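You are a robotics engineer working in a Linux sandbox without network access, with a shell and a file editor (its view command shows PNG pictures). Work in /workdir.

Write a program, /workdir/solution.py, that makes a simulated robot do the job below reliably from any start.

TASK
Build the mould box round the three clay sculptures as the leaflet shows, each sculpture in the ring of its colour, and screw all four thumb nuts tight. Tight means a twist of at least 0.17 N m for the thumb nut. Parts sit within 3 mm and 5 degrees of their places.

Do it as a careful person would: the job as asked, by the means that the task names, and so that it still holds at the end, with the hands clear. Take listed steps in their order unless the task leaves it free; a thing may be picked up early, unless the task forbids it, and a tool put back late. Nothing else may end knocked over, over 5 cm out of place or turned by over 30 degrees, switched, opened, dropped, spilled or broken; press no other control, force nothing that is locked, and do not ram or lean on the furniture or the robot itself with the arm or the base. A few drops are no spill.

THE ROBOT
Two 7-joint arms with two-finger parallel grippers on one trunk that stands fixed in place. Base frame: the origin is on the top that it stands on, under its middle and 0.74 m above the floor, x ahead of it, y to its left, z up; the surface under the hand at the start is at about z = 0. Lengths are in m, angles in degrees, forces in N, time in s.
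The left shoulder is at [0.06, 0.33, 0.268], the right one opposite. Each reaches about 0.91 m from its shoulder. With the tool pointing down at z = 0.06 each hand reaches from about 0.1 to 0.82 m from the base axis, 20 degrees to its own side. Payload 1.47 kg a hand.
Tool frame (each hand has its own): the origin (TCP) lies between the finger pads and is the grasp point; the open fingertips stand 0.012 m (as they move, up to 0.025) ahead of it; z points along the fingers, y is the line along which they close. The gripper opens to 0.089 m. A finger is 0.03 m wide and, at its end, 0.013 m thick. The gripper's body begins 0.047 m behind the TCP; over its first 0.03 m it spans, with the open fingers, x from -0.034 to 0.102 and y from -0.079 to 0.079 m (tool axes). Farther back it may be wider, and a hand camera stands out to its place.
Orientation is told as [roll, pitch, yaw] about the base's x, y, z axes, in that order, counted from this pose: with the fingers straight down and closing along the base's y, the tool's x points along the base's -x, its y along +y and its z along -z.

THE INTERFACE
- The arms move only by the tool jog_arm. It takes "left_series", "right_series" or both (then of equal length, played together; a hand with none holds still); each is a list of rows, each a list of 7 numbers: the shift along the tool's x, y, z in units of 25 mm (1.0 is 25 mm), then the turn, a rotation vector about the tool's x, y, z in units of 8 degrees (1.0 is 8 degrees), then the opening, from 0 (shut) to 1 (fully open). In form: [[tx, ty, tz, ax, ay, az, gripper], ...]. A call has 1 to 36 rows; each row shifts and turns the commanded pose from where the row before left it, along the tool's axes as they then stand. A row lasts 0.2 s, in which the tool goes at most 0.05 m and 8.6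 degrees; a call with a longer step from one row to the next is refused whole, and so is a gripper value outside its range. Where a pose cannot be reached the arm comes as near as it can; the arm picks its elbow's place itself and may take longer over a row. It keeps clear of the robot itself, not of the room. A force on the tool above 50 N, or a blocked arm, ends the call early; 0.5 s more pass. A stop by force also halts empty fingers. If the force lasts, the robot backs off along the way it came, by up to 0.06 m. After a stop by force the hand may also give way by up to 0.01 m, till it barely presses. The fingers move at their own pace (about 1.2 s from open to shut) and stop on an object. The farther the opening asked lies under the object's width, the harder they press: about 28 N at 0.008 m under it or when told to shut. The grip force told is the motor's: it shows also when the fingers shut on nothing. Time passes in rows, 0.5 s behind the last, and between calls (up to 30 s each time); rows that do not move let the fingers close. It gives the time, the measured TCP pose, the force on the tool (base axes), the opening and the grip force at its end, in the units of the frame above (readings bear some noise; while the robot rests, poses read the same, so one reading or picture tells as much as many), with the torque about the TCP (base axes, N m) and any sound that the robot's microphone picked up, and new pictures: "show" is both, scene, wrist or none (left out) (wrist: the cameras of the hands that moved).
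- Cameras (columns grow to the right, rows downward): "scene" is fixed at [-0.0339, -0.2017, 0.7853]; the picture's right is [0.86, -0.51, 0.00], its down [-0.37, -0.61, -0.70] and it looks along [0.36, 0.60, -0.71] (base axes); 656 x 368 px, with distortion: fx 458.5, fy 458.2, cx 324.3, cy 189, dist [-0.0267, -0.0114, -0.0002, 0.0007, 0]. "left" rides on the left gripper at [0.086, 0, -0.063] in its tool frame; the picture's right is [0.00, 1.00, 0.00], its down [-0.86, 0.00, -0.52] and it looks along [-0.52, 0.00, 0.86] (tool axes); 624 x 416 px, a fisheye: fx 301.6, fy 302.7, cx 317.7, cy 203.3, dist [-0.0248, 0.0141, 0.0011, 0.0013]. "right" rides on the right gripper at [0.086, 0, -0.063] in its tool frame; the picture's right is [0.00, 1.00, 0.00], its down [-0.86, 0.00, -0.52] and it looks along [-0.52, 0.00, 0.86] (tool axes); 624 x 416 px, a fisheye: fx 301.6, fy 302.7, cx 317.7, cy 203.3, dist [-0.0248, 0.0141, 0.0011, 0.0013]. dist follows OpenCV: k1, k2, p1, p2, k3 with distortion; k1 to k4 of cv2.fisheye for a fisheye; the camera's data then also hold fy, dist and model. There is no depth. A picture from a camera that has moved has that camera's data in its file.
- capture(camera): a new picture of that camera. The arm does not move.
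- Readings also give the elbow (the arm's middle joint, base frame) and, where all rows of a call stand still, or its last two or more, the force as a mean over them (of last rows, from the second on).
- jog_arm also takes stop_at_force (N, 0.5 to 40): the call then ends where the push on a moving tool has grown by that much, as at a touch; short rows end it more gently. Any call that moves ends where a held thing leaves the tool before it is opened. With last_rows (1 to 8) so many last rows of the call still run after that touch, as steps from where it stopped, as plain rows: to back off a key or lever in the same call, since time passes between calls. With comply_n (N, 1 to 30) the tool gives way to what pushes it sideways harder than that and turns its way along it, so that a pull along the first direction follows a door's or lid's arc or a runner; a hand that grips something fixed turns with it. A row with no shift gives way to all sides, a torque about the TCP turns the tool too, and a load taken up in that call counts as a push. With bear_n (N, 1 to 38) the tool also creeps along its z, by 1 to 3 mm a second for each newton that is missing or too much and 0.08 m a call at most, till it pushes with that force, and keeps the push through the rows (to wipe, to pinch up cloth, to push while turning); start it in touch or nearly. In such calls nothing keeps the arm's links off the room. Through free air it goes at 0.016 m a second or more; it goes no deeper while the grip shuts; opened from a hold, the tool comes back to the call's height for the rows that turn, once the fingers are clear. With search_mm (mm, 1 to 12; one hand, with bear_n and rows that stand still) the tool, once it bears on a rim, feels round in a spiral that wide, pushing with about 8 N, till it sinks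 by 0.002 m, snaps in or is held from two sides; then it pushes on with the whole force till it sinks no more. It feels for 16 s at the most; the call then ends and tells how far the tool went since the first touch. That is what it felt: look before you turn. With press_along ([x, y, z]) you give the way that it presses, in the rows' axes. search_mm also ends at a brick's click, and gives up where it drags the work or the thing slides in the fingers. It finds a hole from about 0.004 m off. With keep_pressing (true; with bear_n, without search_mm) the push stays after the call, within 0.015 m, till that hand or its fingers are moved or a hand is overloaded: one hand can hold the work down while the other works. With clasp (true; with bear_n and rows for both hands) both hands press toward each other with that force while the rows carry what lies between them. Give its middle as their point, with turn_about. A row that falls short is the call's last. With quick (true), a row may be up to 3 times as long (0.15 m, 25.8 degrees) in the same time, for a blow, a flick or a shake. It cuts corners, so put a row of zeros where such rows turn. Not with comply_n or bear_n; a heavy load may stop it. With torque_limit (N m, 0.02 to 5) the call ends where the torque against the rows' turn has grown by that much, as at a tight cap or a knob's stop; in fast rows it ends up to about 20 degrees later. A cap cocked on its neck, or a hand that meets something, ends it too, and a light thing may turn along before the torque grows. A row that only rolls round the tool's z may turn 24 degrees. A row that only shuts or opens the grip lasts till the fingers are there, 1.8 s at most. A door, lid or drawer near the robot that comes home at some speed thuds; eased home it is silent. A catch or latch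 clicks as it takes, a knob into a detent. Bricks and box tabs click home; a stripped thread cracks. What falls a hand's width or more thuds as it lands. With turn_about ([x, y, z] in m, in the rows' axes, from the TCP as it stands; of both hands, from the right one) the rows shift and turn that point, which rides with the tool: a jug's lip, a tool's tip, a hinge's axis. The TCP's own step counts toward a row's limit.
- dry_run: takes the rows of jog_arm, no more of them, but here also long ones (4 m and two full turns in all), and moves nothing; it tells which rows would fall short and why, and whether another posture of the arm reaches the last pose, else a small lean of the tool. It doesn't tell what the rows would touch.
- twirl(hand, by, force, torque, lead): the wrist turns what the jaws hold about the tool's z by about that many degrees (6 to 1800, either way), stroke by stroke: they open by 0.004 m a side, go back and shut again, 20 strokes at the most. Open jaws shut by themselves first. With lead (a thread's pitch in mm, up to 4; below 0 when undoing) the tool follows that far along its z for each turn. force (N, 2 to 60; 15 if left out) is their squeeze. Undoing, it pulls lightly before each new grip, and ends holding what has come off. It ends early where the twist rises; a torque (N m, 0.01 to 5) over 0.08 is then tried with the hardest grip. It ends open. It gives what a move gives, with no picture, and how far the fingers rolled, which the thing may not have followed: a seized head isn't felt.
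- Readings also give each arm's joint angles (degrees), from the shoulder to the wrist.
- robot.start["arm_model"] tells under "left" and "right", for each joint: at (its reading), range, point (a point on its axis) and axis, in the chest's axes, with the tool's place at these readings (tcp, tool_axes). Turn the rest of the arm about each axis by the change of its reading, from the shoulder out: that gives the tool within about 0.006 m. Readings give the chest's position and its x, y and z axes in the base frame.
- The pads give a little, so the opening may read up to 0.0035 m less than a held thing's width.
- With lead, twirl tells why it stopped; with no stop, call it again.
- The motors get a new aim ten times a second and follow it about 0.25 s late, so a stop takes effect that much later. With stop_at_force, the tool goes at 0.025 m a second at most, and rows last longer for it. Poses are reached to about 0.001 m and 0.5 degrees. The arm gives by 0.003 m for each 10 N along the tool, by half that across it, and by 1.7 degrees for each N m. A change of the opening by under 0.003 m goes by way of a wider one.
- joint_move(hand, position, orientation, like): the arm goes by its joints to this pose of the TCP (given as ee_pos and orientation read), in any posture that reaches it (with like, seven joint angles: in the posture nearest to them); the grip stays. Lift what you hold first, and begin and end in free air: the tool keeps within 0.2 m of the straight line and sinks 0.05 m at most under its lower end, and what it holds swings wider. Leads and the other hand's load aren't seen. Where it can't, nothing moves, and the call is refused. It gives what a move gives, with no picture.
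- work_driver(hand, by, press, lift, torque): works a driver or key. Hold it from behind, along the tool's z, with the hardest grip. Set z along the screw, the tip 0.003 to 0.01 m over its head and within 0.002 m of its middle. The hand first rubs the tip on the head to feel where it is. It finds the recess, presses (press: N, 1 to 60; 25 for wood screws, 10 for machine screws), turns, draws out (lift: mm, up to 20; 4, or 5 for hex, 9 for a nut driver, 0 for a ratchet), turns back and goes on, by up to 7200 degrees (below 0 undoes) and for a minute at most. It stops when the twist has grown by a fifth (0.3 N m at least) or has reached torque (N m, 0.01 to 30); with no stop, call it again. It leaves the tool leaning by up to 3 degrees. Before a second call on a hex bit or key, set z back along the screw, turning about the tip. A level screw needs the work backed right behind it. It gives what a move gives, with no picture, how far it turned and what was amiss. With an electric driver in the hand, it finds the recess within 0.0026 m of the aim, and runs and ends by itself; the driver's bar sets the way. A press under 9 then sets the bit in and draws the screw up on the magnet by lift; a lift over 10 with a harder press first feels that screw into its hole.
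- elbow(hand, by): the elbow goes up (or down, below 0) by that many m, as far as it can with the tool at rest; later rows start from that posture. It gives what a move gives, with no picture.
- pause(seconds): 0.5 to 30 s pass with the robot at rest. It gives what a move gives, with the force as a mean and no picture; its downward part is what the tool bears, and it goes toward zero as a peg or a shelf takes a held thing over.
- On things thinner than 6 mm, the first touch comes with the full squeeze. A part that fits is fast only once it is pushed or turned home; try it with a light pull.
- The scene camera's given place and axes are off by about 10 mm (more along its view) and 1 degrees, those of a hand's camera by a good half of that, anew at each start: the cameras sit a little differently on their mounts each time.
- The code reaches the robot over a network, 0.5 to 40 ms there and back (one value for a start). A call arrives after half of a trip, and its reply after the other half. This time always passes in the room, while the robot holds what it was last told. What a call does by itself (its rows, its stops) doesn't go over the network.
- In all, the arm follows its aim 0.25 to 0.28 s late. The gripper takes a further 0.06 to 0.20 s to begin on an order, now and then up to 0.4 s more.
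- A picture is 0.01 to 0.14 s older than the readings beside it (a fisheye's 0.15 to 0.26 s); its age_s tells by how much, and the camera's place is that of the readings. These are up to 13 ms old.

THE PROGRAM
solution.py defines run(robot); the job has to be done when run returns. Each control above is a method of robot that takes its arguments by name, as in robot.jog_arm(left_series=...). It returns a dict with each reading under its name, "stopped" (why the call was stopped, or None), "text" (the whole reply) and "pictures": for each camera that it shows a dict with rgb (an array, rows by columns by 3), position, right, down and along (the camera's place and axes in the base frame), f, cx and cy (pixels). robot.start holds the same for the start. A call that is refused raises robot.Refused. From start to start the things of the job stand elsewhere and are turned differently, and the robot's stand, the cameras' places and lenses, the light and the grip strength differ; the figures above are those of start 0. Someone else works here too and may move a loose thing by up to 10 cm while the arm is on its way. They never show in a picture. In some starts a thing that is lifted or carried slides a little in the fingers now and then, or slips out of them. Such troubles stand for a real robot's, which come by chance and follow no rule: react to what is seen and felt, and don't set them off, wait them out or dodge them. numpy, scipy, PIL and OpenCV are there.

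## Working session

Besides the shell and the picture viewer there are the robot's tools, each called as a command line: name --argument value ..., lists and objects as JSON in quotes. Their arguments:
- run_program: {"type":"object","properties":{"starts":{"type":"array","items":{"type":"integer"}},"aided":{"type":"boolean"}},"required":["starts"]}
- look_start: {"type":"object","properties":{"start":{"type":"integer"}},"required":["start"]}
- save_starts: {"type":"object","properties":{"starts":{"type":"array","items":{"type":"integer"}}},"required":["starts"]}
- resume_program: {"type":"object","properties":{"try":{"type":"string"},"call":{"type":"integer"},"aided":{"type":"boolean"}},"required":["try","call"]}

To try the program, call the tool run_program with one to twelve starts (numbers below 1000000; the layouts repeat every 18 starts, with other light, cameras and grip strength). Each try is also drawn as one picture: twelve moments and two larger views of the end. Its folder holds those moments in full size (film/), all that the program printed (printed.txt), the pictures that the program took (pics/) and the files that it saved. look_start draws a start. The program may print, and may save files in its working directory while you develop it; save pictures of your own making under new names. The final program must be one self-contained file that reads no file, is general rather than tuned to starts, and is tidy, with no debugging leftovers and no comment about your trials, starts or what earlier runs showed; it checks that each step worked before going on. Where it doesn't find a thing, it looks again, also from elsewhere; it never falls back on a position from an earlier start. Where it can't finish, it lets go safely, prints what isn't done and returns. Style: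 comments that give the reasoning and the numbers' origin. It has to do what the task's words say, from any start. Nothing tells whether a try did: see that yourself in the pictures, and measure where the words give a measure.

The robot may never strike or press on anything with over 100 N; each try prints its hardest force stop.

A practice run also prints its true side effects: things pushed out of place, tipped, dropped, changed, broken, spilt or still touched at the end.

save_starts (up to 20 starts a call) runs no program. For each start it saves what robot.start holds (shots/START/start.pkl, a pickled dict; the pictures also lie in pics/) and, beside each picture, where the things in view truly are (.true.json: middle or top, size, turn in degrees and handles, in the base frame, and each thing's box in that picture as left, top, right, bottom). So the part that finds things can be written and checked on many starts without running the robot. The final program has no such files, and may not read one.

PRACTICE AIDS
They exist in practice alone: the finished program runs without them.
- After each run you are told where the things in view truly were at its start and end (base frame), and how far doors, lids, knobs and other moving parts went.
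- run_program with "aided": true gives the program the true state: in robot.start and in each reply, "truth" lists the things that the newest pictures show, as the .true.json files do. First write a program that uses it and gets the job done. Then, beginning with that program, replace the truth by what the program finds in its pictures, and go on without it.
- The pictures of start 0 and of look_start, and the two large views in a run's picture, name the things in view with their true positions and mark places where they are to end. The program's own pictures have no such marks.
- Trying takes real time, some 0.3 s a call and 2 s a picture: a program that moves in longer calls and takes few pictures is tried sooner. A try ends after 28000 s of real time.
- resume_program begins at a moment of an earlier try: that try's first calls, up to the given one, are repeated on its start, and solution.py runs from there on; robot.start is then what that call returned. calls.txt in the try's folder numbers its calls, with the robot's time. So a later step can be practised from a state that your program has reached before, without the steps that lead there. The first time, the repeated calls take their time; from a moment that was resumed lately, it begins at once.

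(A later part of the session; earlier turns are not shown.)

```bash
cd /workdir/dev; cat src/d* src/e*
```

```text
# ---------------------------------------------------------------- moving a hand

ROW_SHIFT, ROW_TURN = 45.0, 8.3      # just under what one row may do
MOST_ROWS = 36
# From the arm's model: the wrist joint lies this far behind the TCP and toward
# the elbow, and the forearm's axis is bent down from the line between its joints.
WRIST_BEHIND, WRIST_ASIDE = 247.0, 76.0
UPPER_ARM, FOREARM, FOREARM_BEND = 298.0, 351.0, np.radians(12.75)
WRIST_POINTS = 62 * directions(120)
FARTHEST_WRIST = 550.0               # in x; the table may stand against a wall
COLUMN_BERTH = 215.0                 # column, camera and 35 mm to spare
TOUCH = 7.0                          # N; a greater push would shove the loose base


class Setback(Exception):
    """A step did not work; the message says what was seen or felt."""


def hand_pose(place, yaw, lean=(0, 0, 0)):
    """Tool pose with the fingers down, then leant by a rotation vector."""
    return pose(place, axes=turn(lean) @ turn(yaw * Z) @ DOWN)


def yaw_and_lean(T):
    """The reverse of hand_pose."""
    axis = np.cross(-Z, T[:3, 2])
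    lean = unit(axis) * angle_between(-Z, T[:3, 2])
    return yaw_of(turn(-lean) @ T[:3, :3] @ DOWN), lean


def offered(roll=0, back=0):
    """The right hand's pose for holding a part in mid-air: level and pointing to
    the left, where both arms reach with ease. Rolling turns its camera downward."""
    return hand_pose((300, 110 - back, 310), 180 - roll, 90 * X)


def squared(held, planned):
    """The pads centre and square a part; within their plane it stays as it was."""
    off = held @ inverse(planned)
    return pose(off[:3, 3] * (1, 0, 1), axes=turn(turn_vector(off[:3, :3]) * Y)) @ planned


def run_up(T):
    """The shift from a grasp to where the fingers begin to slide onto the part. The hand
    comes straight down, but if its pads are not upright it must go the last bit along them."""
    return 30 * unit(Z - T[2, 1] * T[:3, 1]) * (abs(T[2, 1]) > 0.1)


def raised(T, height, load=np.zeros((0, 3))):
    """The tool pose above or below T at which the lowest point of the hand and
    its load is at this height."""
    lowest = apply(T, np.vstack([HAND_POINTS, finger_points(0, 0), load]))[:, 2].min()
    return shifted(T, (height - lowest) * Z)


def level_with(T, other):
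    return shifted(T, (other[2, 3] - T[2, 3]) * Z)


def straight(start, end, step=ROW_SHIFT):
    """Poses, one per row, on the straight way from start to end."""
    shift, spin = end[:3, 3] - start[:3, 3], turn_vector(end[:3, :3] @ start[:3, :3].T)
    n = int(np.ceil(max(norm(shift) / step, norm(spin) / ROW_TURN, 1)))
    return [pose(start[:3, 3] + shift * i / n, axes=turn(spin * i / n) @ start[:3, :3])
            for i in range(1, n + 1)]


class Hand:
    """One arm. Rows are steps from the commanded pose, so `aim` keeps track of it."""

    def __init__(self, robot, side, readings):
        self.robot, self.side, self.readings = robot, side, readings
        chest = np.array(readings["chest position"])
        self.shoulder = 1000 * (chest + readings["arm_model"][side]["point"][0])
        self.aim, self.asked = self.pose, self.opening
        self.mount = np.eye(4)
        self.backdrop = lambda points: 0      # height of what stands behind the work

    def read(self, name):
        return np.array(self.readings[f"{self.side}_{name}"], float)

    @property
    def pose(self):
        axes = Rotation.from_euler("xyz", self.read("orientation"), degrees=True).as_matrix()
        return pose(1000 * self.read("ee_pos"), axes=axes @ DOWN)

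    @property
    def opening(self):
        return 1000 * float(self.read("gripper_width"))

    @property
    def force(self):
        return self.read("mean force" if f"{self.side}_mean force" in self.readings else "ft_force")

    @property
    def twist(self):
        return self.polar(self.aim)[3]

    def note(self, reply):
        """Keeps a reply's readings, which are those of both hands."""
        for side in ("left", "right"):
            self.readings.pop(f"{side}_mean force", None)
        self.readings.update(reply)
        return reply

    def rows(self, path, start):
        rows = []
        for T in path:
            step, start = inverse(start) @ T, T
            rows.append([*(step[:3, 3] / 25).tolist(), *(turn_vector(step[:3, :3]) / 8).tolist(),
                         float(np.clip(self.asked / FULL_OPENING, 0, 1))])
        return rows

    def follow(self, path, still=0, **options):
        """Runs through the poses, then rests for `still` rows. Returns why it
        was stopped, or None."""
        path = path + [path[-1]] * still
        for i in range(0, len(path), MOST_ROWS):
            part = path[i:i + MOST_ROWS]
            series = {f"{self.side}_series": self.rows(part, self.aim)}
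            reply = self.note(self.robot.jog_arm(**series, **options))
            stopped = reply["stopped"] or ("out of reach" if "out of reach" in reply["text"] else None)
            self.aim = self.pose if stopped or "bear_n" in options else part[-1]
            if stopped:
                return stopped
        return None

    def go(self, path, still=0):
        """A move through free air, which nothing should stop. In leaning far, the
        arm would swing its elbow down among the things, so it is raised on the way."""
        while path:
            leans = [angle_between(T[:3, 2], self.aim[:3, 2]) for T in path]
            count = next((i for i, lean in enumerate(leans, 1) if lean > 20), len(path))
            piece, path = path[:count], path[count:]
            leaning = max(tilt_of(T @ pose(axes=DOWN)) for T in (self.aim, piece[-1])) > 20
            stopped = self.follow(piece, 0 if path or leaning else still)
            if leaning and not stopped:
                stopped = self.note(self.robot.elbow(hand=self.side, by=0.3))["stopped"]
            if stopped:
                raise Setback(stopped)

    def feel(self, *poses, force=TOUCH, step=10, still=1):
        """Goes slowly through the poses and stops at a touch. Returns whether it touched."""
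        path = [self.aim]
        for T in poses:
            path += straight(path[-1], T, step)
        stopped = self.follow(path[1:], still, stop_at_force=force)
        if stopped and "force on the tool changed" not in stopped:
            raise Setback(stopped)
        return bool(stopped)

    def can_follow(self, path):
        if len(path) > MOST_ROWS:
            path = [path[i] for i in np.linspace(0, len(path) - 1, MOST_ROWS).astype(int)]
        reply = self.robot.dry_run(**{f"{self.side}_series": self.rows(path, self.aim)})
        return "fall short" not in reply["text"]

    def polar(self, T):
        """Radius, azimuth, height and wrist turn about this arm's shoulder, and
        the lean. The wrist's stop is at turn 0, with the camera toward the
        shoulder, so the turn is counted from -360 to 0."""
        x, y = T[:2, 3] - self.shoulder[:2]
        azimuth = np.degrees(np.arctan2(y, x))
        yaw, lean = yaw_and_lean(T)
        return np.array([np.hypot(x, y), azimuth, T[2, 3], (yaw - azimuth) % 360 - 360,
                         *(turn(-azimuth * Z) @ lean)])

    def upright(self, place, twist):
        return hand_pose(place, self.polar(hand_pose(place, 0))[1] + twist)

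    def from_polar(self, p):
        swing = turn(p[1] * Z)
        return hand_pose(self.shoulder * (1, 1, 0) + swing @ (p[0], 0, p[2]), p[1] + p[3], swing @ p[4:])

    def arc(self, start, end, coarse=1):
        """Poses that swing round the shoulder, never cross the wrist's stop,
        and bow out from the arm's own column."""
        a, b = self.polar(start), self.polar(end)
        change = b - a
        bow = min(max(COLUMN_BERTH - min(a[0], b[0]), 0), abs(change[1]) + abs(change[3]))
        shares = np.linspace(0, 1, 41)
        fine = a + shares[:, None] * change
        if min(norm(a[4:]), norm(b[4:]), norm(change[4:])) > 20:
            # From one strong lean to another by way of upright, lest the wrist flip.
            fine[:, 4:] = np.outer(np.maximum(1 - 2 * shares, 0), a[4:]) + np.outer(np.maximum(2 * shares - 1, 0), b[4:])
        fine[:, 0] += np.clip(COLUMN_BERTH - fine[:, 0], 0, bow * np.minimum(1, 5 * np.minimum(shares, 1 - shares)))
        poses = [self.from_polar(p) for p in fine]
        rows = np.cumsum([0] + [max(norm(Q[:3, 3] - P[:3, 3]) / ROW_SHIFT, 1e-6,
                                    norm(turn_vector(Q[:3, :3] @ P[:3, :3].T)) / ROW_TURN)
                                for P, Q in zip(poses, poses[1:])])
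        marks = np.linspace(0, rows[-1], int(np.ceil(rows[-1] / coarse)) + 1)[1:]
        return [self.from_polar(np.array([np.interp(m, rows, column) for column in fine.T])) for m in marks]

    def way(self, start, end, floor, load=np.zeros((0, 3)), coarse=1):
        """Straight up till hand and load clear the height `floor`, round the
        shoulder, and straight down to `end`."""
        points = np.vstack([HAND_POINTS, finger_points(0, 0), load])
        top = -np.inf
        for T in [start] + self.arc(start, end, 2):
            placed = np.vstack([apply(T, points), self.wrist(T) + WRIST_POINTS])
            top = max(top, T[2, 3] + np.max(np.maximum(floor, self.backdrop(placed)) - placed[:, 2]))
        first, last = (shifted(T, max(top - T[2, 3], 0) * Z) for T in (start, end))
        rise, sink = (straight(P, Q, ROW_SHIFT * coarse) if abs(P[2, 3] - Q[2, 3]) > 1 else []
                      for P, Q in ((start, first), (last, end)))
        return rise + self.arc(first, last, coarse) + sink

    def forearm(self, tools):
        """About where the wrist joint is and which way the forearm runs, with the
        elbow up, for each of an array of tool poses."""
        z = tools[..., :3, 2]
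        behind = wrist = tools[..., :3, 3] - WRIST_BEHIND * z
        for _ in range(3):
            reach = wrist - self.shoulder
            span = norm(reach)
            corner = np.arccos(np.clip((span ** 2 + FOREARM ** 2 - UPPER_ARM ** 2) / (2 * span * FOREARM), -1, 1))
            slope = (np.arcsin((reach[..., 2] / span).clip(-1, 1)) - corner - FOREARM_BEND)[..., None]
            way = unit(reach * (1, 1, 0)) * np.cos(slope) + Z * np.sin(slope)
            wrist = behind - WRIST_ASIDE * unit(way - z * np.sum(way * z, -1)[..., None])
        return wrist, way

    def wrist(self, tool):
        return self.forearm(tool)[0]

    def strain(self, tools):
        """How awkward each of an array of tool poses is; infinite if hopeless."""
        def angle(v, toward, zero):
            return np.degrees(np.arctan2(np.sum(v * toward, -1), np.sum(v * zero, -1)))

        y, z = tools[..., :3, 1], tools[..., :3, 2]
        wrist, forearm = self.forearm(tools)
        span, outward = norm(wrist - self.shoulder), unit((wrist - self.shoulder) * (1, 1, 0))
        radial = unit((tools[..., :3, 3] - self.shoulder) * (1, 1, 0))
        lean = np.degrees(np.arccos(np.clip(-z[..., 2], -1, 1)))
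        roll = np.degrees(np.arcsin(np.abs(y[..., 2]).clip(0, 1)))
        twist = np.abs(angle(y, radial, np.cross(radial, Z)))
        # In line with the forearm the wrist flips over, so the tool has to pass that by.
        out, beside = angle(z, outward, -Z), np.degrees(np.arcsin(np.abs(np.cross(outward, z)[..., 2]).clip(0, 1)))
        bend = np.hypot(np.maximum(angle(forearm, outward, -Z) - out, 0), beside * 25 / np.maximum(out, 25))
        cost = (lean / 6 + roll / 3 + twist / 90 + np.maximum(twist - 125, 0) / 8 + np.maximum(22 - bend, 0) / 2
                + np.maximum(160 - span, 0) / 6 + np.maximum(span - 590, 0) / 8)
        lowest = (tools[..., 2, :3] @ HAND_CORNERS.T).min(-1) + tools[..., 2, 3]
        return np.where((roll < 60) & (twist < 165) & (bend > 11) & (span > 112) & (span < 640)
                        & (lean < 92) & (lowest > 7) & (wrist[..., 0] < FARTHEST_WRIST), cost, np.inf)

    def unwind(self):
        """Brings an arm back to the usual posture if it has flipped its wrist or elbow,
        or is so near the wrist's stop that its pose does not tell on which side."""
        joints = self.read("joint angles")
        if abs(joints[2]) > 110 or joints[5] < -10 or abs(self.twist + 180) > 172:
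            self.follow(straight(self.aim, raised(self.aim, 320)))
            x, y, z = (self.shoulder * (1, 1, 0) + (330, 0, 380)) / 1000
            with contextlib.suppress(self.robot.Refused):
                self.note(self.robot.joint_move(hand=self.side, position=[x, y, z], orientation=[0, 0, 180],
                                                like=[0, -25, 0, 110, 0, 90, 0]))
            self.aim = self.pose

    def line_up(self, T, point=(0, 0, 0), within=0.45):
        """Comes down to just over T. Joint friction leaves the tool up to 1 mm off
        its aim, differently for each way it moves, so the miss of a point in the
        tool frame is trimmed away while going down. Returns False at a touch."""
        for height in (9, 6, 3, 0):
            goal = shifted(T, height * Z)
            if self.feel(level_with(goal, max(goal, self.aim, key=lambda P: P[2, 3])), goal):
                return False
            miss = apply(goal, point) - apply(self.pose, point)
            self.aim = shifted(goal, -miss)
            if norm(miss[:2]) < within:
                break
        return True

    def settle(self, T, force=TOUCH):
        """Goes the last bit down to T, and on if joint friction has left the tool
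        high. Returns whether it touched."""
        for _ in range(3):
            if self.feel(T, force=force, step=3):
                return True
            high = self.pose[2, 3] - T[2, 3]
            if high < 1:
                break
            self.aim = shifted(T, high * Z)
        return False

    def aside(self, T):
        """A pose 70 mm beside T, for a second picture, toward the middle of the reach."""
        sides = [shifted(T, by * unit(T[:3, 1] * (1, 1, 0))) for by in (-70, 70)]
        return min(sides, key=lambda P: abs(self.polar(P)[0] - 330))

    def rolling(self, twist, step):
        """Poses that turn the upright tool to this twist, `step` degrees a row at most."""
        angle = self.twist - twist
        n = int(abs(angle) / step) + 1
        return [self.aim @ pose(yaw=angle * i / n) for i in range(1, n + 1)]

    def set_grip(self, opening):
        self.asked = opening
        return self.follow([self.aim])

    def holds(self, grasp):
        """The pads give, so a grip reads up to 3.5 mm under the part's width."""
        return abs(self.opening - grasp.width) <= 3.5

    def look(self):
        picture = self.robot.capture(camera=self.side)["pictures"][self.side]
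        return View(picture, self.mount, self.pose, self.opening)


# ---------------------------------------------------------------- planning a grasp

# A place for a part, on a carrier or on the table. It first meets a peg, rod,
# groove or hole `lead` above it; a seat in mid-air has no lead. If the part won't
# stay as it is put, `settled` is where it will.
Seat = collections.namedtuple("Seat", "carrier offset lead cost settled", defaults=[0, None])


def place_of(item):
    """Pose in the base frame of a Thing or a Seat."""
    return item.offset if item.carrier is None else place_of(item.carrier) @ item.offset


class Room:
    """How high things stand on the table, as a map seen from above. The hand
    comes and goes vertically, so being above the map is being clear."""

    CELL, ORIGIN, SHAPE = 2.0, np.array([-250.0, -650]), (520, 860)
    MARGINS = (2, 6, 12, 22)
    FINGER_COSTS = (np.inf, 4, 1, 0, 0)      # by the number of margins kept
    BODY_COSTS = (np.inf, 18, 7, 2.5, 0)
    CLUTTER = 80.0                           # things that are not ours may stand this high
    BERTH = 125.0                            # the upright hand's radius, with room to spare

    def __init__(self, points, strange, backdrop, wrist):
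        grid = self.ORIGIN + self.CELL * np.moveaxis(np.indices(self.SHAPE), 0, -1)
        self.strange = np.zeros(self.SHAPE, np.uint8)
        self.strange[self.cells(strange)] = 1
        self.strange = cv2.dilate(self.strange, np.ones((9, 9), np.uint8))
        self.heights, self.wrist = np.float32(backdrop(grid)), wrist
        np.maximum.at(self.heights, self.cells(points), points[:, 2])
        # Away from the kit there may be walls and furniture, so that counts as high.
        hull = cv2.convexHull(np.int32(self.cells(points)[::-1]).T.copy())
        outside = cv2.fillConvexPoly(np.ones(self.SHAPE, np.uint8), hull, 0)
        self.away = cv2.distanceTransform(outside, cv2.DIST_L2, 3) * self.CELL > self.BERTH
        self.grown = []
        for margin in self.MARGINS:
            size = 2 * int(margin / self.CELL) + 1
            disc = cv2.getStructuringElement(cv2.MORPH_ELLIPSE, (size, size))
            self.grown.append(cv2.dilate(np.where(self.away, 300, self.heights), disc) + margin / 4)
        self.known = {}

    def cells(self, points):
        index = np.round((points[:, :2] - self.ORIGIN) / self.CELL).astype(int)
        return tuple(np.clip(index, 0, np.array(self.SHAPE) - 1).T)

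    def height(self, points):
        return self.heights[self.cells(points)]

    def margins_kept(self, points):
        cells = self.cells(points)
        return sum(bool((points[:, 2] >= heights[cells]).all()) for heights in self.grown)

    def tightness(self, tool, grasp):
        """The cost of having the hand at this pose; infinite if it would touch."""
        key = (np.round(tool, 2) + 0.0).tobytes(), grasp.width, grasp.opening
            fingers = apply(tool, finger_points(grasp.opening, grasp.width))
            body, wrist = apply(tool, HAND_POINTS) - 6 * Z, self.wrist(tool)
            if wrist[2] < 220:
                body = np.vstack([body, wrist + WRIST_POINTS])
            if run_up(tool).any():
                fingers, body = (np.vstack([points, points + run_up(tool)]) for points in (fingers, body))
            low = body[body[:, 2] < self.CLUTTER]
            self.known[key] = (self.FINGER_COSTS[self.margins_kept(fingers)]
                               + self.BODY_COSTS[self.margins_kept(body)]
                               + np.max((self.CLUTTER - low[:, 2]) * (1 + 24 * self.strange[self.cells(low)]),
                                        initial=0) / 24)


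def in_gripper(points, grasp, margin, play):
    """Whether any of the points (in the tool frame) is within `margin` of the
    hand's body, or in the way of the fingers as they close till `play` is left."""
    boxes = [np.add(box, [[-margin], [margin]]) for box in HAND_BODY + [HAND_CAMERA]]
    boxes += finger_boxes(grasp.opening, grasp.width + 2 * play)
    return any(((points > low) & (points < high)).all(1).any() for low, high in boxes)


def fouls(kind, grasp):
    """Whether the part itself would be in the way of the gripper."""
    return in_gripper(apply(inverse(grasp.tool), kind.surface[::3]), grasp, 5, 2)


def clashes(tool, grasp, other_tool, other_grasp):
    """Whether a hand that comes from above would get within some 8 mm of the other."""
    points = apply(tool, np.vstack([HAND_POINTS, finger_points(grasp.opening, grasp.width)]))
    swept = np.vstack([points + shift for shift in [*8 * directions(8), 30 * Z, 60 * Z]])
    return in_gripper(apply(inverse(other_tool), swept), other_grasp, 0, 0)


def transfers(hand, room, kind, grasps, start, seats):
    """Yields (cost, grasp, seat) for taking a part from `start` to one of the
    seats in one of the grasps, the easiest first."""
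    picks = start @ np.array([grasp.tool for grasp in grasps]).reshape(-1, 4, 4)
    strains = hand.strain(picks)
    usable = [i for i in np.flatnonzero(np.isfinite(strains))
              if len(seats) < 100 or np.isfinite(room.tightness(picks[i], grasps[i]))]
    if not (usable and seats):
        return
    grasps, picks = [grasps[i] for i in usable], picks[usable]
    places = np.array([place_of(seat) for seat in seats])[:, None] @ np.array([grasp.tool for grasp in grasps])
    turning = 1 - np.sum(places[..., :3, 0] * picks[..., :3, 0], -1)
    costs = (strains[usable] + hand.strain(places) + turning / 3
             + [grasp.cost for grasp in grasps] + [[seat.cost] for seat in seats])
    # Clearance is the dear part, so it is only worked out as far as needed.
    waiting = []
    for t, g in zip(*np.unravel_index(np.argsort(costs, axis=None), costs.shape)):
        while waiting and waiting[0][0] <= costs[t, g]:
            cost, best_g, best_t = heapq.heappop(waiting)
            yield cost, grasps[best_g], seats[best_t]
        if np.isinf(costs[t, g]):
            break
        cost = costs[t, g] + room.tightness(picks[g], grasps[g])
        if np.isfinite(cost):
            cost += room.tightness(places[t, g], grasps[g])
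        if np.isfinite(cost) and not fouls(kind, grasps[g]):
            heapq.heappush(waiting, (cost, g, t))
    for cost, g, t in sorted(waiting):
        yield cost, grasps[g], seats[t]


def shoves(hand, room, kind, T):
    """Ways of getting a part that lies at T into the open with the shut fingertips, the
    best first, as (tool pose, shift, whether they bear on its top or push it from behind)."""
    points, shut, found = apply(T, kind.surface[::3]), Grasp(None, 0, 0, 0), []
    middle, tips = points.mean(0), circle(20, 0, 12)
    crowding = cv2.GaussianBlur(np.clip(room.grown[3], 60 * room.strange, 90), (0, 0), 30 / room.CELL)

    def snags(shift):
        return max(np.mean(points[:, 2] + 2 < room.height(points + share * shift)) for share in np.linspace(0, 1, 12))

    def merit(shift):
        there = shifted(T, shift)
        grip = next(transfers(hand, room, kind, kind.grasps, there, [Seat(None, shifted(there, 200 * Z), 0)]), [60])
        return min(grip[0], 60) + crowding[room.cells(points + shift)].mean() / 2 + norm(shift) / 20

    def starts(shift):
        """Where the fingertips may begin. A push is surer than friction on the top."""
        way = unit(shift)
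        along, beside = (points - middle) @ way, (points - middle) @ np.cross(Z, way)
        for side in range(-30, 31, 10):
            band = np.abs(beside - side) < 10
            if band.any():
                spot = middle + (along[band].min() - 20) * way + side * np.cross(Z, way)
                low = max(room.height(spot + share * shift + 0.75 * tips).max() for share in np.linspace(0, 1, 8)) + 2
                face = points[band & (along < along[band].min() + 6), 2]
                if face.max() > low + 2:
                    yield (*spot[:2], max(low, face.min())), abs(side) / 3, False
        for spot in points[::len(points) // 24]:
            top = points[norm((points - spot)[:, :2]) < 13, 2].max()
            if top > points[:, 2].max() - 30:
                yield (*spot[:2], top), 12 + abs(np.cross(way, spot - middle)[2]) / 3, True

    # Its own axes are among the ways, as it may lie along the edge of something.
    ways = [*circle(1, 0), *(sign * unit(axis * (1, 1, 0)) for axis in T[:3, :3].T for sign in (1, -1) if abs(axis[2]) < 0.7)]
    shifts = [length * way for way in ways for length in (35, 70, 105) if snags(length * way) < snags(0 * Z) + 0.01]
    for rank, shift in sorted(((merit(shift), shift) for shift in shifts), key=lambda pair: pair[0])[:20]:
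        options = []
        for (spot, cost, on_top), yaw in itertools.product(starts(shift), range(0, 360, 90)):
            tool = hand_pose(spot + fingertip(0) * Z, np.degrees(np.arctan2(shift[1], shift[0])) + yaw)
            cost += rank + hand.strain(tool) + max(
                room.tightness(shifted(tool, share * shift), shut) for share in (0, 0.33, 0.67, 1))
            if np.isfinite(cost) and not in_gripper(apply(inverse(tool), points - 2 * Z), shut, 3, 0):
                options.append((cost, tool, shift + 5 * unit(shift), on_top))
        found += sorted(options, key=lambda option: option[0])[:2]
    return [option[1:] for option in sorted(found, key=lambda option: option[0])]
```

```bash
cd /workdir/dev; cat src/f*; cat spy.py drops.py
```

```text
# ---------------------------------------------------------------- what is where

GOOD_SUPPORT = 0.45        # right fits agree at 0.55 or more, wrong ones at under 0.4


def table_seats(kind, T, spots, cost=0):
    """Seats on the table at these spots, with the part tilted as at T and turned any way."""
    T = shifted(T, -apply(T, kind.middle) * (1, 1, 0) - apply(T, kind.surface)[:, 2].min() * Z)
    return [Seat(None, pose(spot, yaw) @ T, 0, cost) for spot in spots for yaw in range(0, 360, 30)]


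def air_seats(kind, T):
    """Seats in mid-air where the right hand can take a part that has fallen over, to T."""
    if kind.side_grip is None or tilt_of(T) < 30:
        return []
    return [Seat(None, offered() @ inverse(kind.side_grip.tool) @ A @ B, None, 4)
            for A in kind.alike for B in kind.same]


def short_of(seats, others, lift, cost):
    """Seats `lift` above the `others`, from which a part settles into the given ones."""
    return [Seat(other.carrier, shifted(other.offset, lift * Z), max(other.lead - lift, 0), cost, seat)
            for seat, other in zip(seats, others)]


class Thing:
    """A part or a stand. It moves with its carrier, if it has one; its offset
    is None while its place is not known."""

    def __init__(self, kind, carrier=None, offset=None):
        self.kind, self.carrier, self.offset = kind, carrier, offset
        self.last_seen = None

    @property
    def known(self):
        return self.offset is not None and (self.carrier is None or self.carrier.known)

    @property
    def whereabouts(self):
        """Where its middle is, or last was."""
        return apply(place_of(self), self.kind.middle) if self.known else self.last_seen

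    def put(self, T, carrier=None):
        self.carrier = carrier
        self.offset = T if carrier is None else inverse(place_of(carrier)) @ T
        self.last_seen = apply(T, self.kind.middle)

    def lose(self):
        self.last_seen, self.carrier, self.offset = self.whereabouts, None, None


class Scene:
    """All things of the kit, and what the pictures have shown of them."""

    def __init__(self, columns, wrist):
        self.base, self.tray, self.rack, self.trestle = (Thing(kind) for kind in (BASE, TRAY, RACK, TRESTLE))
        stands = [self.tray, self.rack, self.trestle]
        self.things = [self.base, *stands, Thing(ACORN), Thing(PUMPKIN), Thing(COTTAGE)]
        self.things += [Thing(kind, stand, offset) for stand in stands for kind, offset in stand.kind.holds]
        self.columns = [(COLUMN, pose((*at[:2], 0))) for at in columns]
        self.wrist, self.leaflet = wrist, None
        self.bare, self.strange = None, np.zeros((0, 3))

    def of_kind(self, kind):
        return [thing for thing in self.things if thing.kind is kind]

    def group(self, thing):
        return alone(thing.kind) + [(t.kind, t.offset) for t in self.things if t.carrier is thing]

    def others(self, *these):
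        """(kind, pose) of what is known, without these things and their riders."""
        return self.columns + [(t.kind, place_of(t)) for t in self.things
                               if t.known and t not in these and t.carrier not in these]

    def room(self, part=None):
        """The room for handling a part, whose own spot counts as within the kit."""
        things = [apply(T, kind.surface) for kind, T in self.others(part or ())]
        spot = [apply(place_of(part), part.kind.surface) * (1, 1, 0)] if part and part.known else []
        return Room(np.vstack(things + spot), self.strange, self.backdrop, self.wrist)

    def floor(self):
        """A height at which everything on the table is cleared with room to spare."""
        tops = [apply(T, kind.surface[::5])[:, 2].max() for kind, T in self.others() if kind is not COLUMN]
        return max([ROD_TOP] + tops) + 16

    def backdrop(self, points):
        """The leaflet's height at these points. It is too pale to be found, but
        leans back by 30 degrees from 45 mm or more behind the tray's posts, and
        reaches along to the base."""
        if self.leaflet is None:
            return np.zeros(points.shape[:-1])
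        back, along = np.moveaxis(points[..., :2] - self.leaflet, -1, 0)
        return np.clip(back, 0, 170) * np.tan(np.radians(60)) * (along > -150) * (along < 350)

    def refit(self, views, thing, hiders=()):
        """Sharpens the pose of a thing that is about where it was, with the help of what
        rides on it or else without. Returns whether it is there, or None if out of sight."""
        group, hiders = self.group(thing), self.others(thing) + list(hiders)
        riders = [(kind, place_of(thing) @ offset) for kind, offset in group[1:]]
        for group, hiders in [(group, hiders), (group[:1], hiders + riders)][:len(group)]:
            found = fit(views, group, place_of(thing), hiders, (3, 3, 0, 0, 0, 1.5), (10, 5, 3, 2))
            if found.points >= 20 and found.support >= GOOD_SUPPORT:
                thing.put(found.pose, thing.carrier)
                return True
        return None if found.points < 20 else False

    def find(self, views, thing):
        """Searches the whole table for an upright thing with its riders."""
        group, others = self.group(thing), self.others(thing)
        if any(kind.colour for kind, _ in group):
            turns = FRAME.alike if thing.kind in (BASE, TRESTLE) else [np.eye(4)]
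            found = best_of(fit(views, group, T @ A, others) for T in Table(views).search(group) for A in turns)
            if found.support >= GOOD_SUPPORT and found.points >= 40:
                thing.put(found.pose)
                return True
        return False

    def survey(self, views):
        """Brings all that stands on the table up to date. A part that has left
        its place may lie anyhow, and is hunted for when its turn comes."""
        for thing in self.things:
            if thing.carrier is None and (not thing.known or self.refit(views, thing) is False):
                if thing.kind.grasps and thing.last_seen is not None:
                    thing.lose()
                else:
                    self.find(views, thing)
        if self.tray.known and self.leaflet is None:
            posts = apply(place_of(self.tray), [offset[:3, 3] for kind, offset in TRAY.holds if kind is POST])
            self.leaflet = np.array([posts[:, 0].max() + 45, posts[:, 1].mean()])
        # What is neither bare table nor close to a thing of ours is strange.
        spots, room = Table.SPOTS.reshape(-1, 3), self.room()
        self.bare = (Table(views).layer("bare", 0) > 0.6).ravel()
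        strange = ~self.bare & (room.grown[2][room.cells(spots)] < 4)
        self.strange = spots[ndimage.binary_opening(strange.reshape(Table.SPOTS.shape[:2]), np.ones((3, 3))).ravel()]

    def hunt(self, views, part):
        """Looks for a part that may lie anyhow, first near where it last was."""
        kind, known, room = part.kind, self.others(part), self.room(part)
        near = place_of(self.base)[:3, 3] if part.last_seen is None else part.last_seen

        def doubt(T):
            """A part lies on something, mostly as on a flat, and seldom far off."""
            points = apply(T, kind.surface[::3])
            gap = np.min(points[:, 2] - room.height(points))
            askew = min((abs(tilt_of(T) - tilt) for tilt in kind.tilts), default=0) > 0.1
            return min(abs(gap), 6) / 50 + 0.07 * askew + max(norm(T[:3, 3] - near) - 250, 0) / 1500

        # The leaflet has pictures of all parts, in their colours.
        lumps = [middle for middle in Table(views).lumps(kind, known) if self.backdrop(middle) < 40]
        fits = []
        for middle in sorted(lumps, key=lambda p: norm(p - near))[:5]:
            fits += fits_anyhow(views, kind, middle, np.median(room.height(middle + circle(6, 0))), known)
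            if best_of(fits, doubt).support > 0.7:
                break
        found = best_of(fits, doubt)
        if found.support - doubt(found.pose) < GOOD_SUPPORT - 0.1:
            return False
        if kind.period:
            part.put(min((found.pose @ A for A in kind.same), key=lambda T: round(tilt_of(T) / 30)))
        else:
            part.put(shifted(pointing(found.pose[:3, 2]), found.pose[:3, 3]))
        return True

    def free_spots(self, part, room):
        """Bare places on the table with space round them, nearest to the part first."""
        spots = Table.SPOTS.reshape(-1, 3)
        free = self.bare & (room.height(spots) == 0) & ~room.away[room.cells(spots)]
        free = np.pad(np.uint8(free).reshape(Table.SPOTS.shape[:2]), 1)
        space = cv2.distanceTransform(free, cv2.DIST_L2, 3)[1:-1, 1:-1].ravel() * Table.CELL
        wide = np.flatnonzero((space > part.kind.size / 2 + 12) & (spots[:, 0] > 70))
        chosen = []
        for spot in spots[wide[np.argsort(norm(spots[wide] - part.whereabouts) - 2.5 * np.minimum(space[wide], 60))]]:
            if len(chosen) < 16 and all(norm(spot - other) > 45 for other in chosen):
                chosen.append(spot)
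        return chosen

    def holders(self, part):
        """Seats for the part in the free slots of the rack and holes of the tray."""
        kind = part.kind
        if isinstance(kind, WallKind):
            stand, lead, fitting = self.rack, SLOT, (kind, LONG_WALL)
        else:
            stand, lead, fitting = self.tray, STEM, (kind,) if kind in (FUNNEL, PIN) else ()
        taken = [t.offset[:3, 3] for t in self.things if t.carrier is stand and t is not part]
        return [Seat(stand, T @ A, lead) for held, T in stand.kind.holds for A in kind.same
                if stand.known and held in fitting and all(norm(T[:3, 3] - at) > 10 for at in taken)]

    def rests(self, part, spots):
        """Places to put a part down and grip it anew: a list of those where it will
        stand upright, then lists of those where it is ever further from that."""
        kind = part.kind
        rests = [self.holders(part)]
        if kind in (FUNNEL, PIN):
            # A stem that is halfway in its hole slides home, which spares the fingers the rim.
            rests[0] += short_of(rests[0], rests[0], 8, 4)
        if kind in (POST, FRAME):
            rests[0] += [seat for A in kind.same for seat in table_seats(kind, A, spots, cost=4)]
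        # A round part rights itself from a slight tilt and a slight height, which
        # is as near as the leaning hand may get.
        for tilt, most in kind.tilts.items():
            slanted = {slant: table_seats(kind, pose(axes=turn((tilt + slant) * X)), spots)
                       for slant in (0, most / 2, most)}
            seats = [seat for slant, lift in itertools.product(slanted, (0, 5, 10))
                     for seat in short_of(slanted[0], slanted[slant], lift, slant / 3 + lift / 2)]
            if tilt == 0:
                rests[0] += seats
            elif tilt < tilt_of(place_of(part)) - 20:
                rests.append(seats)
        return rests


import pickle as _pk, time as _time, traceback as _tb
np.set_printoptions(suppress=True, precision=2, linewidth=220, legacy='1.25')
_log = open('log.txt', 'w'); _looks = open('looks.pkl', 'wb')
def log(*a): print(*a, file=_log, flush=True)
NAMES={'mould box base':BASE,'clay cottage':COTTAGE,'clay pumpkin':PUMPKIN,'clay acorn':ACORN,'corner post':POST,'short wall':SHORT_WALL,'long wall':LONG_WALL,'clamp frame':FRAME,'pouring funnel':FUNNEL,'depth pin':PIN,'thumb nut':NUT}
class Spy:
    def __init__(s, robot): s.r = robot; s.start = robot.start; s.Refused = robot.Refused; s.n = 0; s.truth = None; s.clock = 0
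    def __getattr__(s, name):
        f = getattr(s.r, name)
        def call(**k):
            r = f(**k); s.n += 1
            if name == 'capture': s.truth = r.get('truth'); s.pic = r['pictures'][k['camera']]; log(f'  #{s.n} capture')
            elif name == 'dry_run':
                if 'every row' not in r['text']: log(f'  #{s.n} dry', r['text'][:230].replace('\n', ' | '))
            else:
                side = k.get('hand') or ('right' if 'right_series' in k else 'left'); s.clock = r['clock']
                o = ' '.join((f'{a[0].upper()}{len(b)}' if a.endswith('series') else f'{a[:6]}={b}') for a, b in k.items() if a != 'press_along')
                g = lambda key: np.array(r[side + '_' + key])
                log(f'  #{s.n} {r["clock"]:.0f}s {name[:5]} {o} p{(g("ee_pos")*1000).round(1)} o{g("orientation")} F{np.array(r.get(side+"_mean force", g("ft_force"))).round(1)} T{g("wrist_torque")[2]} w{g("gripper_width")*1000:.1f}',
                    ('STOP ' + r['stopped'].split('; the comm')[0].replace('the force on the tool changed by as much as was asked','force').replace('stopped in ','').replace('(left hand)','')) if r['stopped'] else '',
                    {a: b for a, b in r.items() if a not in ('stopped', 'text', 'clock', 'pictures', 'truth', 'chest position', 'chest axes', 'stops so far') and a.split('_', 1)[-1] not in ('ee_pos', 'orientation', 'ft_force', 'wrist_torque', 'gripper_width', 'gripper_force', 'joint angles', 'elbow', 'mean force') and 'joints allow' not in a and not a.startswith('stopped in')} or '')
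            return r
        return call
SPY = None; JOB = None
def desc(kind, T):
    P = apply(T, kind.surface); mid = apply(T, (kind.surface.min(0) + kind.surface.max(0)) / 2)
    s = f'{kind.name} {mid.round(1)} yaw {yaw_of(T):.1f} tilt {tilt_of(T):.1f}'
    ts = [t for t in SPY.truth or [] if NAMES.get(t['name']) is kind]
    if ts:
        t = min(ts, key=lambda t: norm(np.array(t['centre']) * 1000 - mid)); e = mid - np.array(t['centre']) * 1000
        s += f' | err {e.round(1)} yaw {t["yaw"]} tilt {t["tilt"]}' if kind is not NUT or norm(e) < 20 else ''
    return s
def wrapm(cls, name, after=None, before=None):
    f = getattr(cls, name)
    def g(self, *a, **k):
        if before: before(self, *a, **k)
        r = f(self, *a, **k)
        if after: after(r, self, *a, **k)
        return r
    setattr(cls, name, g)
_fit = fit; LAST = []
def fit(*a, **k):
    r = _fit(*a, **k); LAST.append(r); del LAST[:-40]; return r
def _looked(v, hand):
    v.n = SPY.n
    _pk.dump(dict(n=SPY.n, tool=v.tool, opening=v.opening, mount=hand.mount, truth=SPY.truth, things=[(t.kind.name, place_of(t) if t.known else None, t.carrier.kind.name if t.carrier else None) for t in JOB.scene.things]), _looks); _looks.flush()
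wrapm(Hand, 'look', _looked)
sup = lambda f: f'{f.support:.2f}/{f.points}'
wrapm(Scene, 'refit', lambda r, s, views, t, *a, **k: log('refit', r, sup(LAST[-1]), desc(t.kind, LAST[-1].pose)))
wrapm(Scene, 'find', lambda r, s, views, t: log('find', r, [sup(f) for f in LAST[-4:]], desc(t.kind, place_of(t)) if r else t.kind.name))
wrapm(Scene, 'hunt', lambda r, s, views, t: log('HUNT', r, [sup(f) for f in LAST[-4:]], desc(t.kind, place_of(t)) if r else [(x['centre'], x['tilt']) for x in SPY.truth or [] if NAMES.get(x['name']) is t.kind]))
wrapm(Job, 'confirm', lambda r, j, views, p, seat, *a, **k: log('confirm', r, sup(LAST[-1]), 'off', (apply(LAST[-1].pose, p.kind.middle) - apply(place_of(seat), p.kind.middle)).round(1), desc(p.kind, place_of(seat))))
def _held(r, j, p, held, seat, *a):
    d = r @ inverse(held); log('held', [sup(f) for f in LAST[-33:-32] + LAST[-4:]], 'moved', (r[:3, 3] - held[:3, 3]).round(1), turn_vector(d[:3, :3]).round(1), desc(p.kind, j.hand.pose @ r))
wrapm(Job, 'carry', _held)
wrapm(Job, 'choose', lambda r, j, p, seats: log(f'PLAN {p.kind.name} cost {r.cost:.1f}', 'goal' if any(r.seat is s for s in seats) else 'AIR' if r.seat.lead is None else f'REST tilt {tilt_of(place_of(r.seat)):.0f}', j.hand.polar(place_of(p) @ r.grasp.tool).round(), j.hand.polar(place_of(r.seat) @ r.grasp.tool).round()))
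wrapm(Job, 'insert', lambda r, j, p, held, seat, *a: log('INSERTED', p.kind.name, r, (apply(j.hand.pose @ held, p.kind.middle) - apply(place_of(seat), p.kind.middle)).round(1)))
wrapm(Job, 'prepare', lambda r, j: log('mount', j.hand.mount[:3, 3], turn_vector(j.hand.mount[:3, :3])))
wrapm(Hand, 'feel', lambda r, h, *a, **k: r or log('     miss', (h.pose[:3, 3] - a[-1][:3, 3]).round(1), turn_vector(h.pose[:3, :3] @ a[-1][:3, :3].T).round(1)))
wrapm(Job, 'stroke_ends', lambda r, j: log('stroke ends', r))
wrapm(Job, 'fit_part', lambda r, j, p, seats, *a: log(f'DONE {r is not None} {p.kind.name} {SPY.clock:.0f}s cpu {_time.process_time():.0f}'))
_shoves = shoves
def shoves(*a):
    t = _time.process_time(); r = _shoves(*a); log('PLAN shoves', len(r), sum(x[2] for x in r), r and (r[0][0][:3, 3].round(), r[0][1].round(), r[0][2]), round(_time.process_time() - t)); return r
wrapm(Setback, '__init__', lambda r, e, *a: log('SETBACK', *a))
wrapm(Job, '__init__', lambda r, j, robot: globals().update(JOB=j))
_run = run
def run(robot):
    global SPY
    SPY = Spy(robot)
    try: _run(SPY)
    except StopIteration: print('test over')
    except Exception: log(_tb.format_exc()); print(_tb.format_exc()[-400:])


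# practice harness: let go of chosen parts on the way, to exercise the recovery
KMIN = 0; _rng = None; ARMED = False; DROPPED = set()
def _arm(j, p, held, seat):
    global ARMED, _rng
    _rng = _rng or np.random.default_rng(int(abs(SPY.start['left_ee_pos'][0]) * 1e5) + SALT)
    if id(p) not in DROPPED and TODO.get(p.kind, 0) > 0: DROPPED.add(id(p)); TODO[p.kind] -= 1; ARMED = True
wrapm(Job, 'carry', None, _arm)
_go = Hand.go
def _dropping(h, path, still=0):
    global ARMED
    if not ARMED: return _go(h, path, still)
    ARMED = False; k = min(int(_rng.integers(KMIN, 16)), len(path) - 1); part = path[:min(k + 4, 36)]; rows = h.rows(part, h.aim)
    for r in rows[k:]: r[6] = min(1, (h.opening + 16) / 89)
    h.note(h.robot.jog_arm(left_series=rows)); h.aim = h.pose; h.set_grip(0)
    raise Setback(f'DROP at row {k}/{len(path)} {path[k][:3, 3].round()}')
Hand.go = _dropping
_fill = Job.fill
def _filling(j, kind, *a):
    if kind in SKIP: return
    if FRAME in SKIP: Job.tighten = lambda *a: None
    try: _fill(j, kind, *a)
    except Lost as e: print('LOST', e); log('DONE LOST', e)
    if kind is LASTKIND: raise StopIteration
Job.fill = _filling
```

```bash
cd /workdir/dev; sed -n 1,330p src/g*
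```

```text
# ---------------------------------------------------------------- the job

SEATED = 2.0               # mm that a part may seem to be above its seat
SLIDE = 20.0               # mm that a part may slide down in the fingers unseen
TIGHT = 0.25               # N m; 0.17 is asked, and the reading is good to 0.03
NUT_WIDTH, NUT_OPENING = 24.5, 36.0
MOST_GOES = 16             # at one part
FAIR = 24                  # the cost of a transfer up to which no new grip is worth it

Plan = collections.namedtuple("Plan", "cost grasp seat")


class Lost(Exception):
    """The job cannot be finished."""


class HemmedIn(Setback):
    """There is no room to grip a part where it lies."""


class Job:
    """The left arm does the work, as the kit lies on its side of the table."""

    def __init__(self, robot):
        self.robot, readings = robot, dict(robot.start)
        self.hand, self.idle = Hand(robot, "left", readings), Hand(robot, "right", readings)
        self.scene = Scene([self.hand.shoulder, self.idle.shoulder, (0, 0)], self.hand.wrist)
        self.hand.backdrop = self.scene.backdrop
        self.blocked = []          # tool poses that did not work for the part in hand
        self.shoved = []           # ways in which it has been shoved
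        self.passing = False       # whether the right hand holds that part

    # ------------------------------------------------------------ looking

    def look_at(self, point, height, twist):
        """A picture from `height` above the table with the point well clear
        of the fingers, or None if the arm cannot get there."""
        hand, floor = self.hand, self.scene.floor()
        T = hand.upright((point[0], point[1], height + CAMERA_PLACE[2]), twist)
        T = shifted(T, (0.3 * height - CAMERA_PLACE[0]) * T[:3, 0])
        if not hand.can_follow(hand.way(hand.aim, T, floor, coarse=4)):
            return None
        hand.asked = FULL_OPENING
        hand.go(hand.way(hand.aim, T, floor), still=4)
        return hand.look()

    def overview(self, sweep):
        """Pictures of the whole working area from high up. Further sweeps have
        the hand turned other ways, and take in the sides too."""
        hand, twist = self.hand, (-180, -100, -260)[sweep]
        stations = [(380, 55), (380, 5), (380, -45)]
        if sweep:
            stations = [(260, 100), *stations, (200 * sweep + 80, -70)]
        hand.unwind()
        views = [self.look_at(hand.shoulder + turn(azimuth * Z) @ (radius, 0, 0), 340, twist)
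                 for radius, azimuth in stations[::1 if hand.polar(hand.aim)[1] > 5 else -1]]
        return [view for view in views if view]

    def look_round(self, point, offset=0):
        """Close pictures of a point from four sides."""
        twists = np.add((-60, -140, -220, -300), offset)[::1 if self.hand.twist > -180 else -1]
        views = [self.look_at(point, self.scene.floor() + 90, twist) for twist in twists]
        return [view for view in views if view]

    def stow(self):
        """Takes the right hand high up to its own side, out of the way."""
        idle = self.idle
        idle.unwind()
        with contextlib.suppress(Setback):
            idle.go(idle.way(idle.aim, idle.from_polar(np.array([330, -45, 350, -90, 0, 0, 0])), 180))

    def prepare(self):
        """Calibrates the camera and finds the kit."""
        self.stow()
        views = []
        for sweep in range(3):
            views += self.overview(sweep)
            # Uncalibrated pictures disagree by some pixels, so one is fitted at a time.
            found = best_of(fit([view], alone(BASE), T @ A, (), (10, 10, 10, 1, 1, 5), (12, 8, 4, 2))
                            for T in Table(views).search(alone(BASE), 3) for A in BASE.alike for view in views)
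            if found.support < 0.6:
                continue
            views += self.look_round(found.pose[:3, 3])
            self.hand.mount, found = calibrate(views, pose(found.pose[:3, 3] * (1, 1, 0), yaw_of(found.pose)))
            if found.support >= 0.6:
                self.scene.base.put(found.pose)
                self.scene.survey(views)
                return
        raise Lost("the base was not found")

    def locate(self, views, part, seats):
        """Finds the part on its stand, in one of the seats, or lying anyhow.
        Returns the seat if it is in one."""
        scene = self.scene
        scene.survey(views)
        if part.known and part.carrier in (scene.tray, scene.rack, scene.trestle) and scene.refit(views, part):
            return None
        part.lose()
        for seat in (seats + scene.holders(part))[::len(part.kind.same)]:
            if self.confirm(views, part, seat):
                return seat
        scene.hunt(views, part)
        return None

    def look_again(self, part, seats, attempt):
        """Sees what has moved and where the part is, from afar and then from
        close by. Returns the seat that it is in, if any."""
        views, studied = [], []
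        for sweep in range(3):
            views += self.overview(sweep)
            for _ in range(3):
                seat, point = self.locate(views, part, seats), part.whereabouts
                if point is None or any(norm(point - other) < 60 for other in studied):
                    break
                views += self.look_round(point, (0, 25, -25)[attempt % 3])
                studied.append(point)
            if part.known:
                return seat
        return None

    def look_twice(self, poses, load=np.zeros((0, 3))):
        """Pictures from poses side by side, which together show depth."""
        hand, floor, views = self.hand, self.scene.floor(), []
        for T in poses:
            # A load goes at half speed, as whatever falls from a fast hand rolls far.
            way = hand.way(hand.aim, T, floor + SLIDE, load, 0.5) if len(load) else hand.way(hand.aim, T, floor)
            if hand.can_follow(way):
                hand.go(way, still=3)
                views.append(hand.look())
        if not views:
            raise Setback("the arm cannot get to where it would look")
        return views

    def check_carrier(self, views, seat, hiders):
        if seat.carrier and self.scene.refit(views, seat.carrier, hiders) is False and seat.carrier.kind.colour:
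            raise Setback(f"the {seat.carrier.kind.name} is not where it was")

    def confirm(self, views, part, seat, within=2.5):
        """Whether the pictures show the part in its seat."""
        kind, home = part.kind, place_of(seat)
        found = fit(views, alone(kind), home, self.scene.others(part), within * np.array([0.4, 0.4, 1, 1, 1, 1]), (8, 5, 3, 2))
        off = apply(found.pose, kind.middle) - apply(home, kind.middle)
        # Only a nut can be lower than its seat; for the rest that is an error of the fit.
        sunk = np.clip(off[2], -THREAD, 0)
        if found.points < 20 or found.support < 0.35 or norm(off - sunk * Z) > within:
            return False
        part.put(shifted(home, off * (1, 1, 0) + sunk * Z * (kind is NUT)), seat.carrier)
        return True

    def inspect(self, part, seat, within):
        """Looks whether the part that was just let go sits in the seat."""
        views = self.look_twice([self.hand.aim, self.hand.aside(self.hand.aim)])
        part.lose()
        self.check_carrier(views, seat, [(part.kind, place_of(seat))])
        if not self.confirm(views, part, seat, within):
            raise Setback(f"the {part.kind.name} is not seen to sit as it should")

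    # ------------------------------------------------------------ planning

    def plan(self, part, grasps, seats, room, worst=np.inf, helps=lambda seat: True):
        """The easiest grasp that takes the part to one of the seats and that
        the arm can follow all the way, or None."""
        hand, start, floor = self.hand, place_of(part), self.scene.floor()
        refused, judged = [], {}
        for cost, grasp, seat in transfers(hand, room, part.kind, grasps, start, seats):
            if cost > worst or len(refused) > 14 or len(judged) > 100:
                break
            pick, place = start @ grasp.tool, place_of(seat) @ grasp.tool
            if any(np.abs(T[:3, :3] - bad[:3, :3]).max() < 0.2 and norm(T[:3, 3] - bad[:3, 3]) < 20
                   for T in (pick, place) for bad in refused + self.blocked):
                continue
            if (seat.lead is None and clashes(place, grasp, offered(), part.kind.side_grip)
                    or self.passing and clashes(pick, grasp, self.idle.pose, part.kind.side_grip)):
                continue
            rest = seat.settled or seat
            if id(rest) not in judged:
                judged[id(rest)] = helps(rest)
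            if not judged[id(rest)]:
                continue
            load = apply(inverse(grasp.tool), part.kind.surface[::7])
            there, on = hand.way(hand.aim, pick, floor, coarse=4), hand.way(pick, place, floor, load, coarse=4)
            if hand.can_follow(there + on):
                return Plan(cost, grasp, seat)
            refused.append(place if hand.can_follow(there) else pick)
        return None

    def effort(self, kind, start, seats, room):
        """The cost of the easiest transfer, without asking the arm."""
        return next(transfers(self.hand, room, kind, kind.grasps, start, seats), [np.inf])[0]

    def choose(self, part, seats):
        """A plan straight to a seat if there is a fair one, else by way of a rest."""
        kind, start, room = part.kind, place_of(part), self.scene.room(part)

        def leads_to(goals, worst):
            def helps(rest):
                T = place_of(rest)
                elsewhere = norm(apply(T, kind.body) - apply(start, kind.body)).mean() > 15
                return elsewhere and self.effort(kind, T, goals, room) < worst
            return helps

        seats = seats + air_seats(kind, start)
        plan = self.plan(part, kind.grasps, seats, room, FAIR)
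        if plan:
            return plan
        spots = self.scene.free_spots(part, room)
        rests, samples = self.scene.rests(part, spots), self.scene.rests(part, spots[::4])
        plan = (self.plan(part, kind.grasps, rests[0], room, 1.5 * FAIR, leads_to(seats, FAIR))
                or self.plan(part, kind.grasps, seats, room, 1.5 * FAIR))
        for stage, places in enumerate(rests):
            plan = plan or self.plan(part, kind.grasps, places, room, 2 * FAIR,
                                     leads_to(sum(samples[:stage], seats), 2 * FAIR))
        # Hemmed in, it is first moved into the open as it lies, by whatever grip there is.
        aside = table_seats(kind, start, [spot for spot in spots if norm(spot - start[:3, 3] * (1, 1, 0)) > 50])
        onward = sum(samples, seats)
        plan = (plan or self.plan(part, [*kind.grasps, *rough_pinches(kind, start)], aside, room, np.inf,
                                  leads_to(onward, 1.8 * FAIR))
                or self.plan(part, kind.grasps, sum(rests, seats), room, np.inf, leads_to(onward, np.inf)))
        if not plan:
            self.blocked.clear()
            raise HemmedIn(f"no way was found to grip the {kind.name}")
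        return plan

    # ------------------------------------------------------------ handling

    def hover(self, part, grasp):
        """Brings the open hand over the part. Returns whether it is still there."""
        hand, scene = self.hand, self.scene
        # No loose thing stands higher than 90, wherever it may have been put.
        height = max(95, apply(place_of(part), part.kind.surface)[:, 2].max() + 10)
        hand.asked = grasp.opening
        hand.go(hand.way(hand.aim, raised(place_of(part) @ grasp.tool, height), scene.floor()), still=4)
        planned = place_of(part)[:3, 3]
        return scene.refit([hand.look()], part) is not False and norm(place_of(part)[:3, 3] - planned) < 6

    def pick(self, part, grasp):
        """Grips the part below the hand. Returns its pose in the tool frame."""
        hand, pick = self.hand, place_of(part) @ grasp.tool
        if hand.line_up(shifted(pick, run_up(pick)), within=0.9):
            hand.settle(pick)
        if hand.pose[2, 3] - pick[2, 3] > 2:
            raise Setback(f"the fingers touched something above the {part.kind.name}")
        hand.set_grip(0)
        if not hand.holds(grasp):
            raise Setback(f"the grip on the {part.kind.name} is {hand.opening:.0f} mm wide")
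        return squared(inverse(hand.pose) @ place_of(part), inverse(grasp.tool))

    def carry(self, part, held, seat):
        """Takes the part over the seat and looks how it has slid in the fingers
        and where exactly the seat is. Returns the part's pose in the tool frame."""
        hand, kind = self.hand, part.kind
        load = apply(held, kind.surface[::7])
        over = raised(place_of(seat) @ inverse(held), self.scene.floor() + SLIDE, load)
        views = self.look_twice([hand.aside(over), over], load)
        if hand.opening < 2:
            raise Setback("the held thing left the tool")
        self.check_carrier(views, seat, [(kind, view.tool @ held) for view in views])
        found = fit_held(views[-1], kind, hand.pose @ held, self.scene.others(part))
        return inverse(hand.pose) @ found.pose if found.support > 0.35 else held

    def insert(self, part, held, seat, search):
        """Lowers the held part into its seat, feeling up to `search` mm round
        for it. Returns whether it went home."""
        hand, middle = self.hand, part.kind.middle

        def gap():
            return apply(hand.pose @ held, middle)[2] - apply(place_of(seat), middle)[2]

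        def push(force):
            """Each stop relieves the side force, so pushing again may gain more."""
            before = np.inf
            while SEATED < gap() < before - 2:
                before = gap()
                hand.feel(shifted(hand.aim, -(before + 2) * Z), force=force, still=2)
            return gap() <= SEATED

        above = shifted(place_of(seat) @ inverse(held), (seat.lead + 3) * Z)
        if hand.line_up(above, held[:3, 3]):
            # A hard knock on the rim would swing the part in the fingers, so this goes slowly.
            hand.feel(shifted(above, -8 * Z), force=4, step=1.2)
        if gap() < seat.lead - 3 and push(TOUCH):
            return True
        if search and SEATED < gap() < seat.lead + 4:
            hand.follow([hand.aim], still=2, bear_n=6, search_mm=search, press_along=(-hand.aim[2, :3]).tolist())
            if gap() < seat.lead - 3 and push(TOUCH):
                return True
        # Most of the way in, only the part's height in the fingers may be in doubt.
        if gap() < max(seat.lead / 3, 4):
            push(2 * TOUCH)
            return True
        return False

    def deliver(self, part, held, seat, grasp):
        """Carries the held part to a seat and puts it in, trying afresh if need be."""
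        hand, depth = self.hand, STEM
        # Feeling about may swing a round part in the fingers, so that is tried by sight first.
        for search in (2.5 if part.kind.period else 0, 2.5, 4, 4):
            if hand.feel(shifted(hand.aim, depth * Z), force=2 * TOUCH, still=0):
                raise Setback(f"the {part.kind.name} is stuck")
            held = self.carry(part, held, seat)
            place = place_of(seat) @ inverse(held)
            if (norm(turn_vector((held @ grasp.tool)[:3, :3])) > 8
                    and np.isinf(hand.strain(place) + self.scene.room(part).tightness(place, grasp))):
                raise Setback(f"the {part.kind.name} has swung in the fingers")
            if self.insert(part, held, seat, search):
                part.put(place_of(seat), seat.carrier)
                return
            depth = max(place_of(seat)[2, 3] + seat.lead - (hand.pose @ held)[2, 3], 0) + 5
        raise Setback(f"the {part.kind.name} does not go into its place")

    def withdraw(self, opening):
        """Lets go and rises clear of everything."""
        hand = self.hand
        hand.set_grip(opening)
        off = straight(hand.aim, shifted(hand.aim, 20 * Z), 10)
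        clear = max(raised(hand.aim, self.scene.floor()), off[-1], key=lambda T: T[2, 3])
        hand.follow(off + straight(off[-1], clear))

    def put_back(self, part, held, origin, grasp):
        """Returns a part that is still held to where it came from, or else sets
        it down in the open, or else where the hand is."""
        hand, room = self.hand, self.scene.room(part)

        def effort(seat):
            place = place_of(seat) @ inverse(held)
            return hand.strain(place) + room.tightness(place, grasp)

        aside = table_seats(part.kind, hand_pose((0, 0, 0), 0) @ held, self.scene.free_spots(part, room))
```

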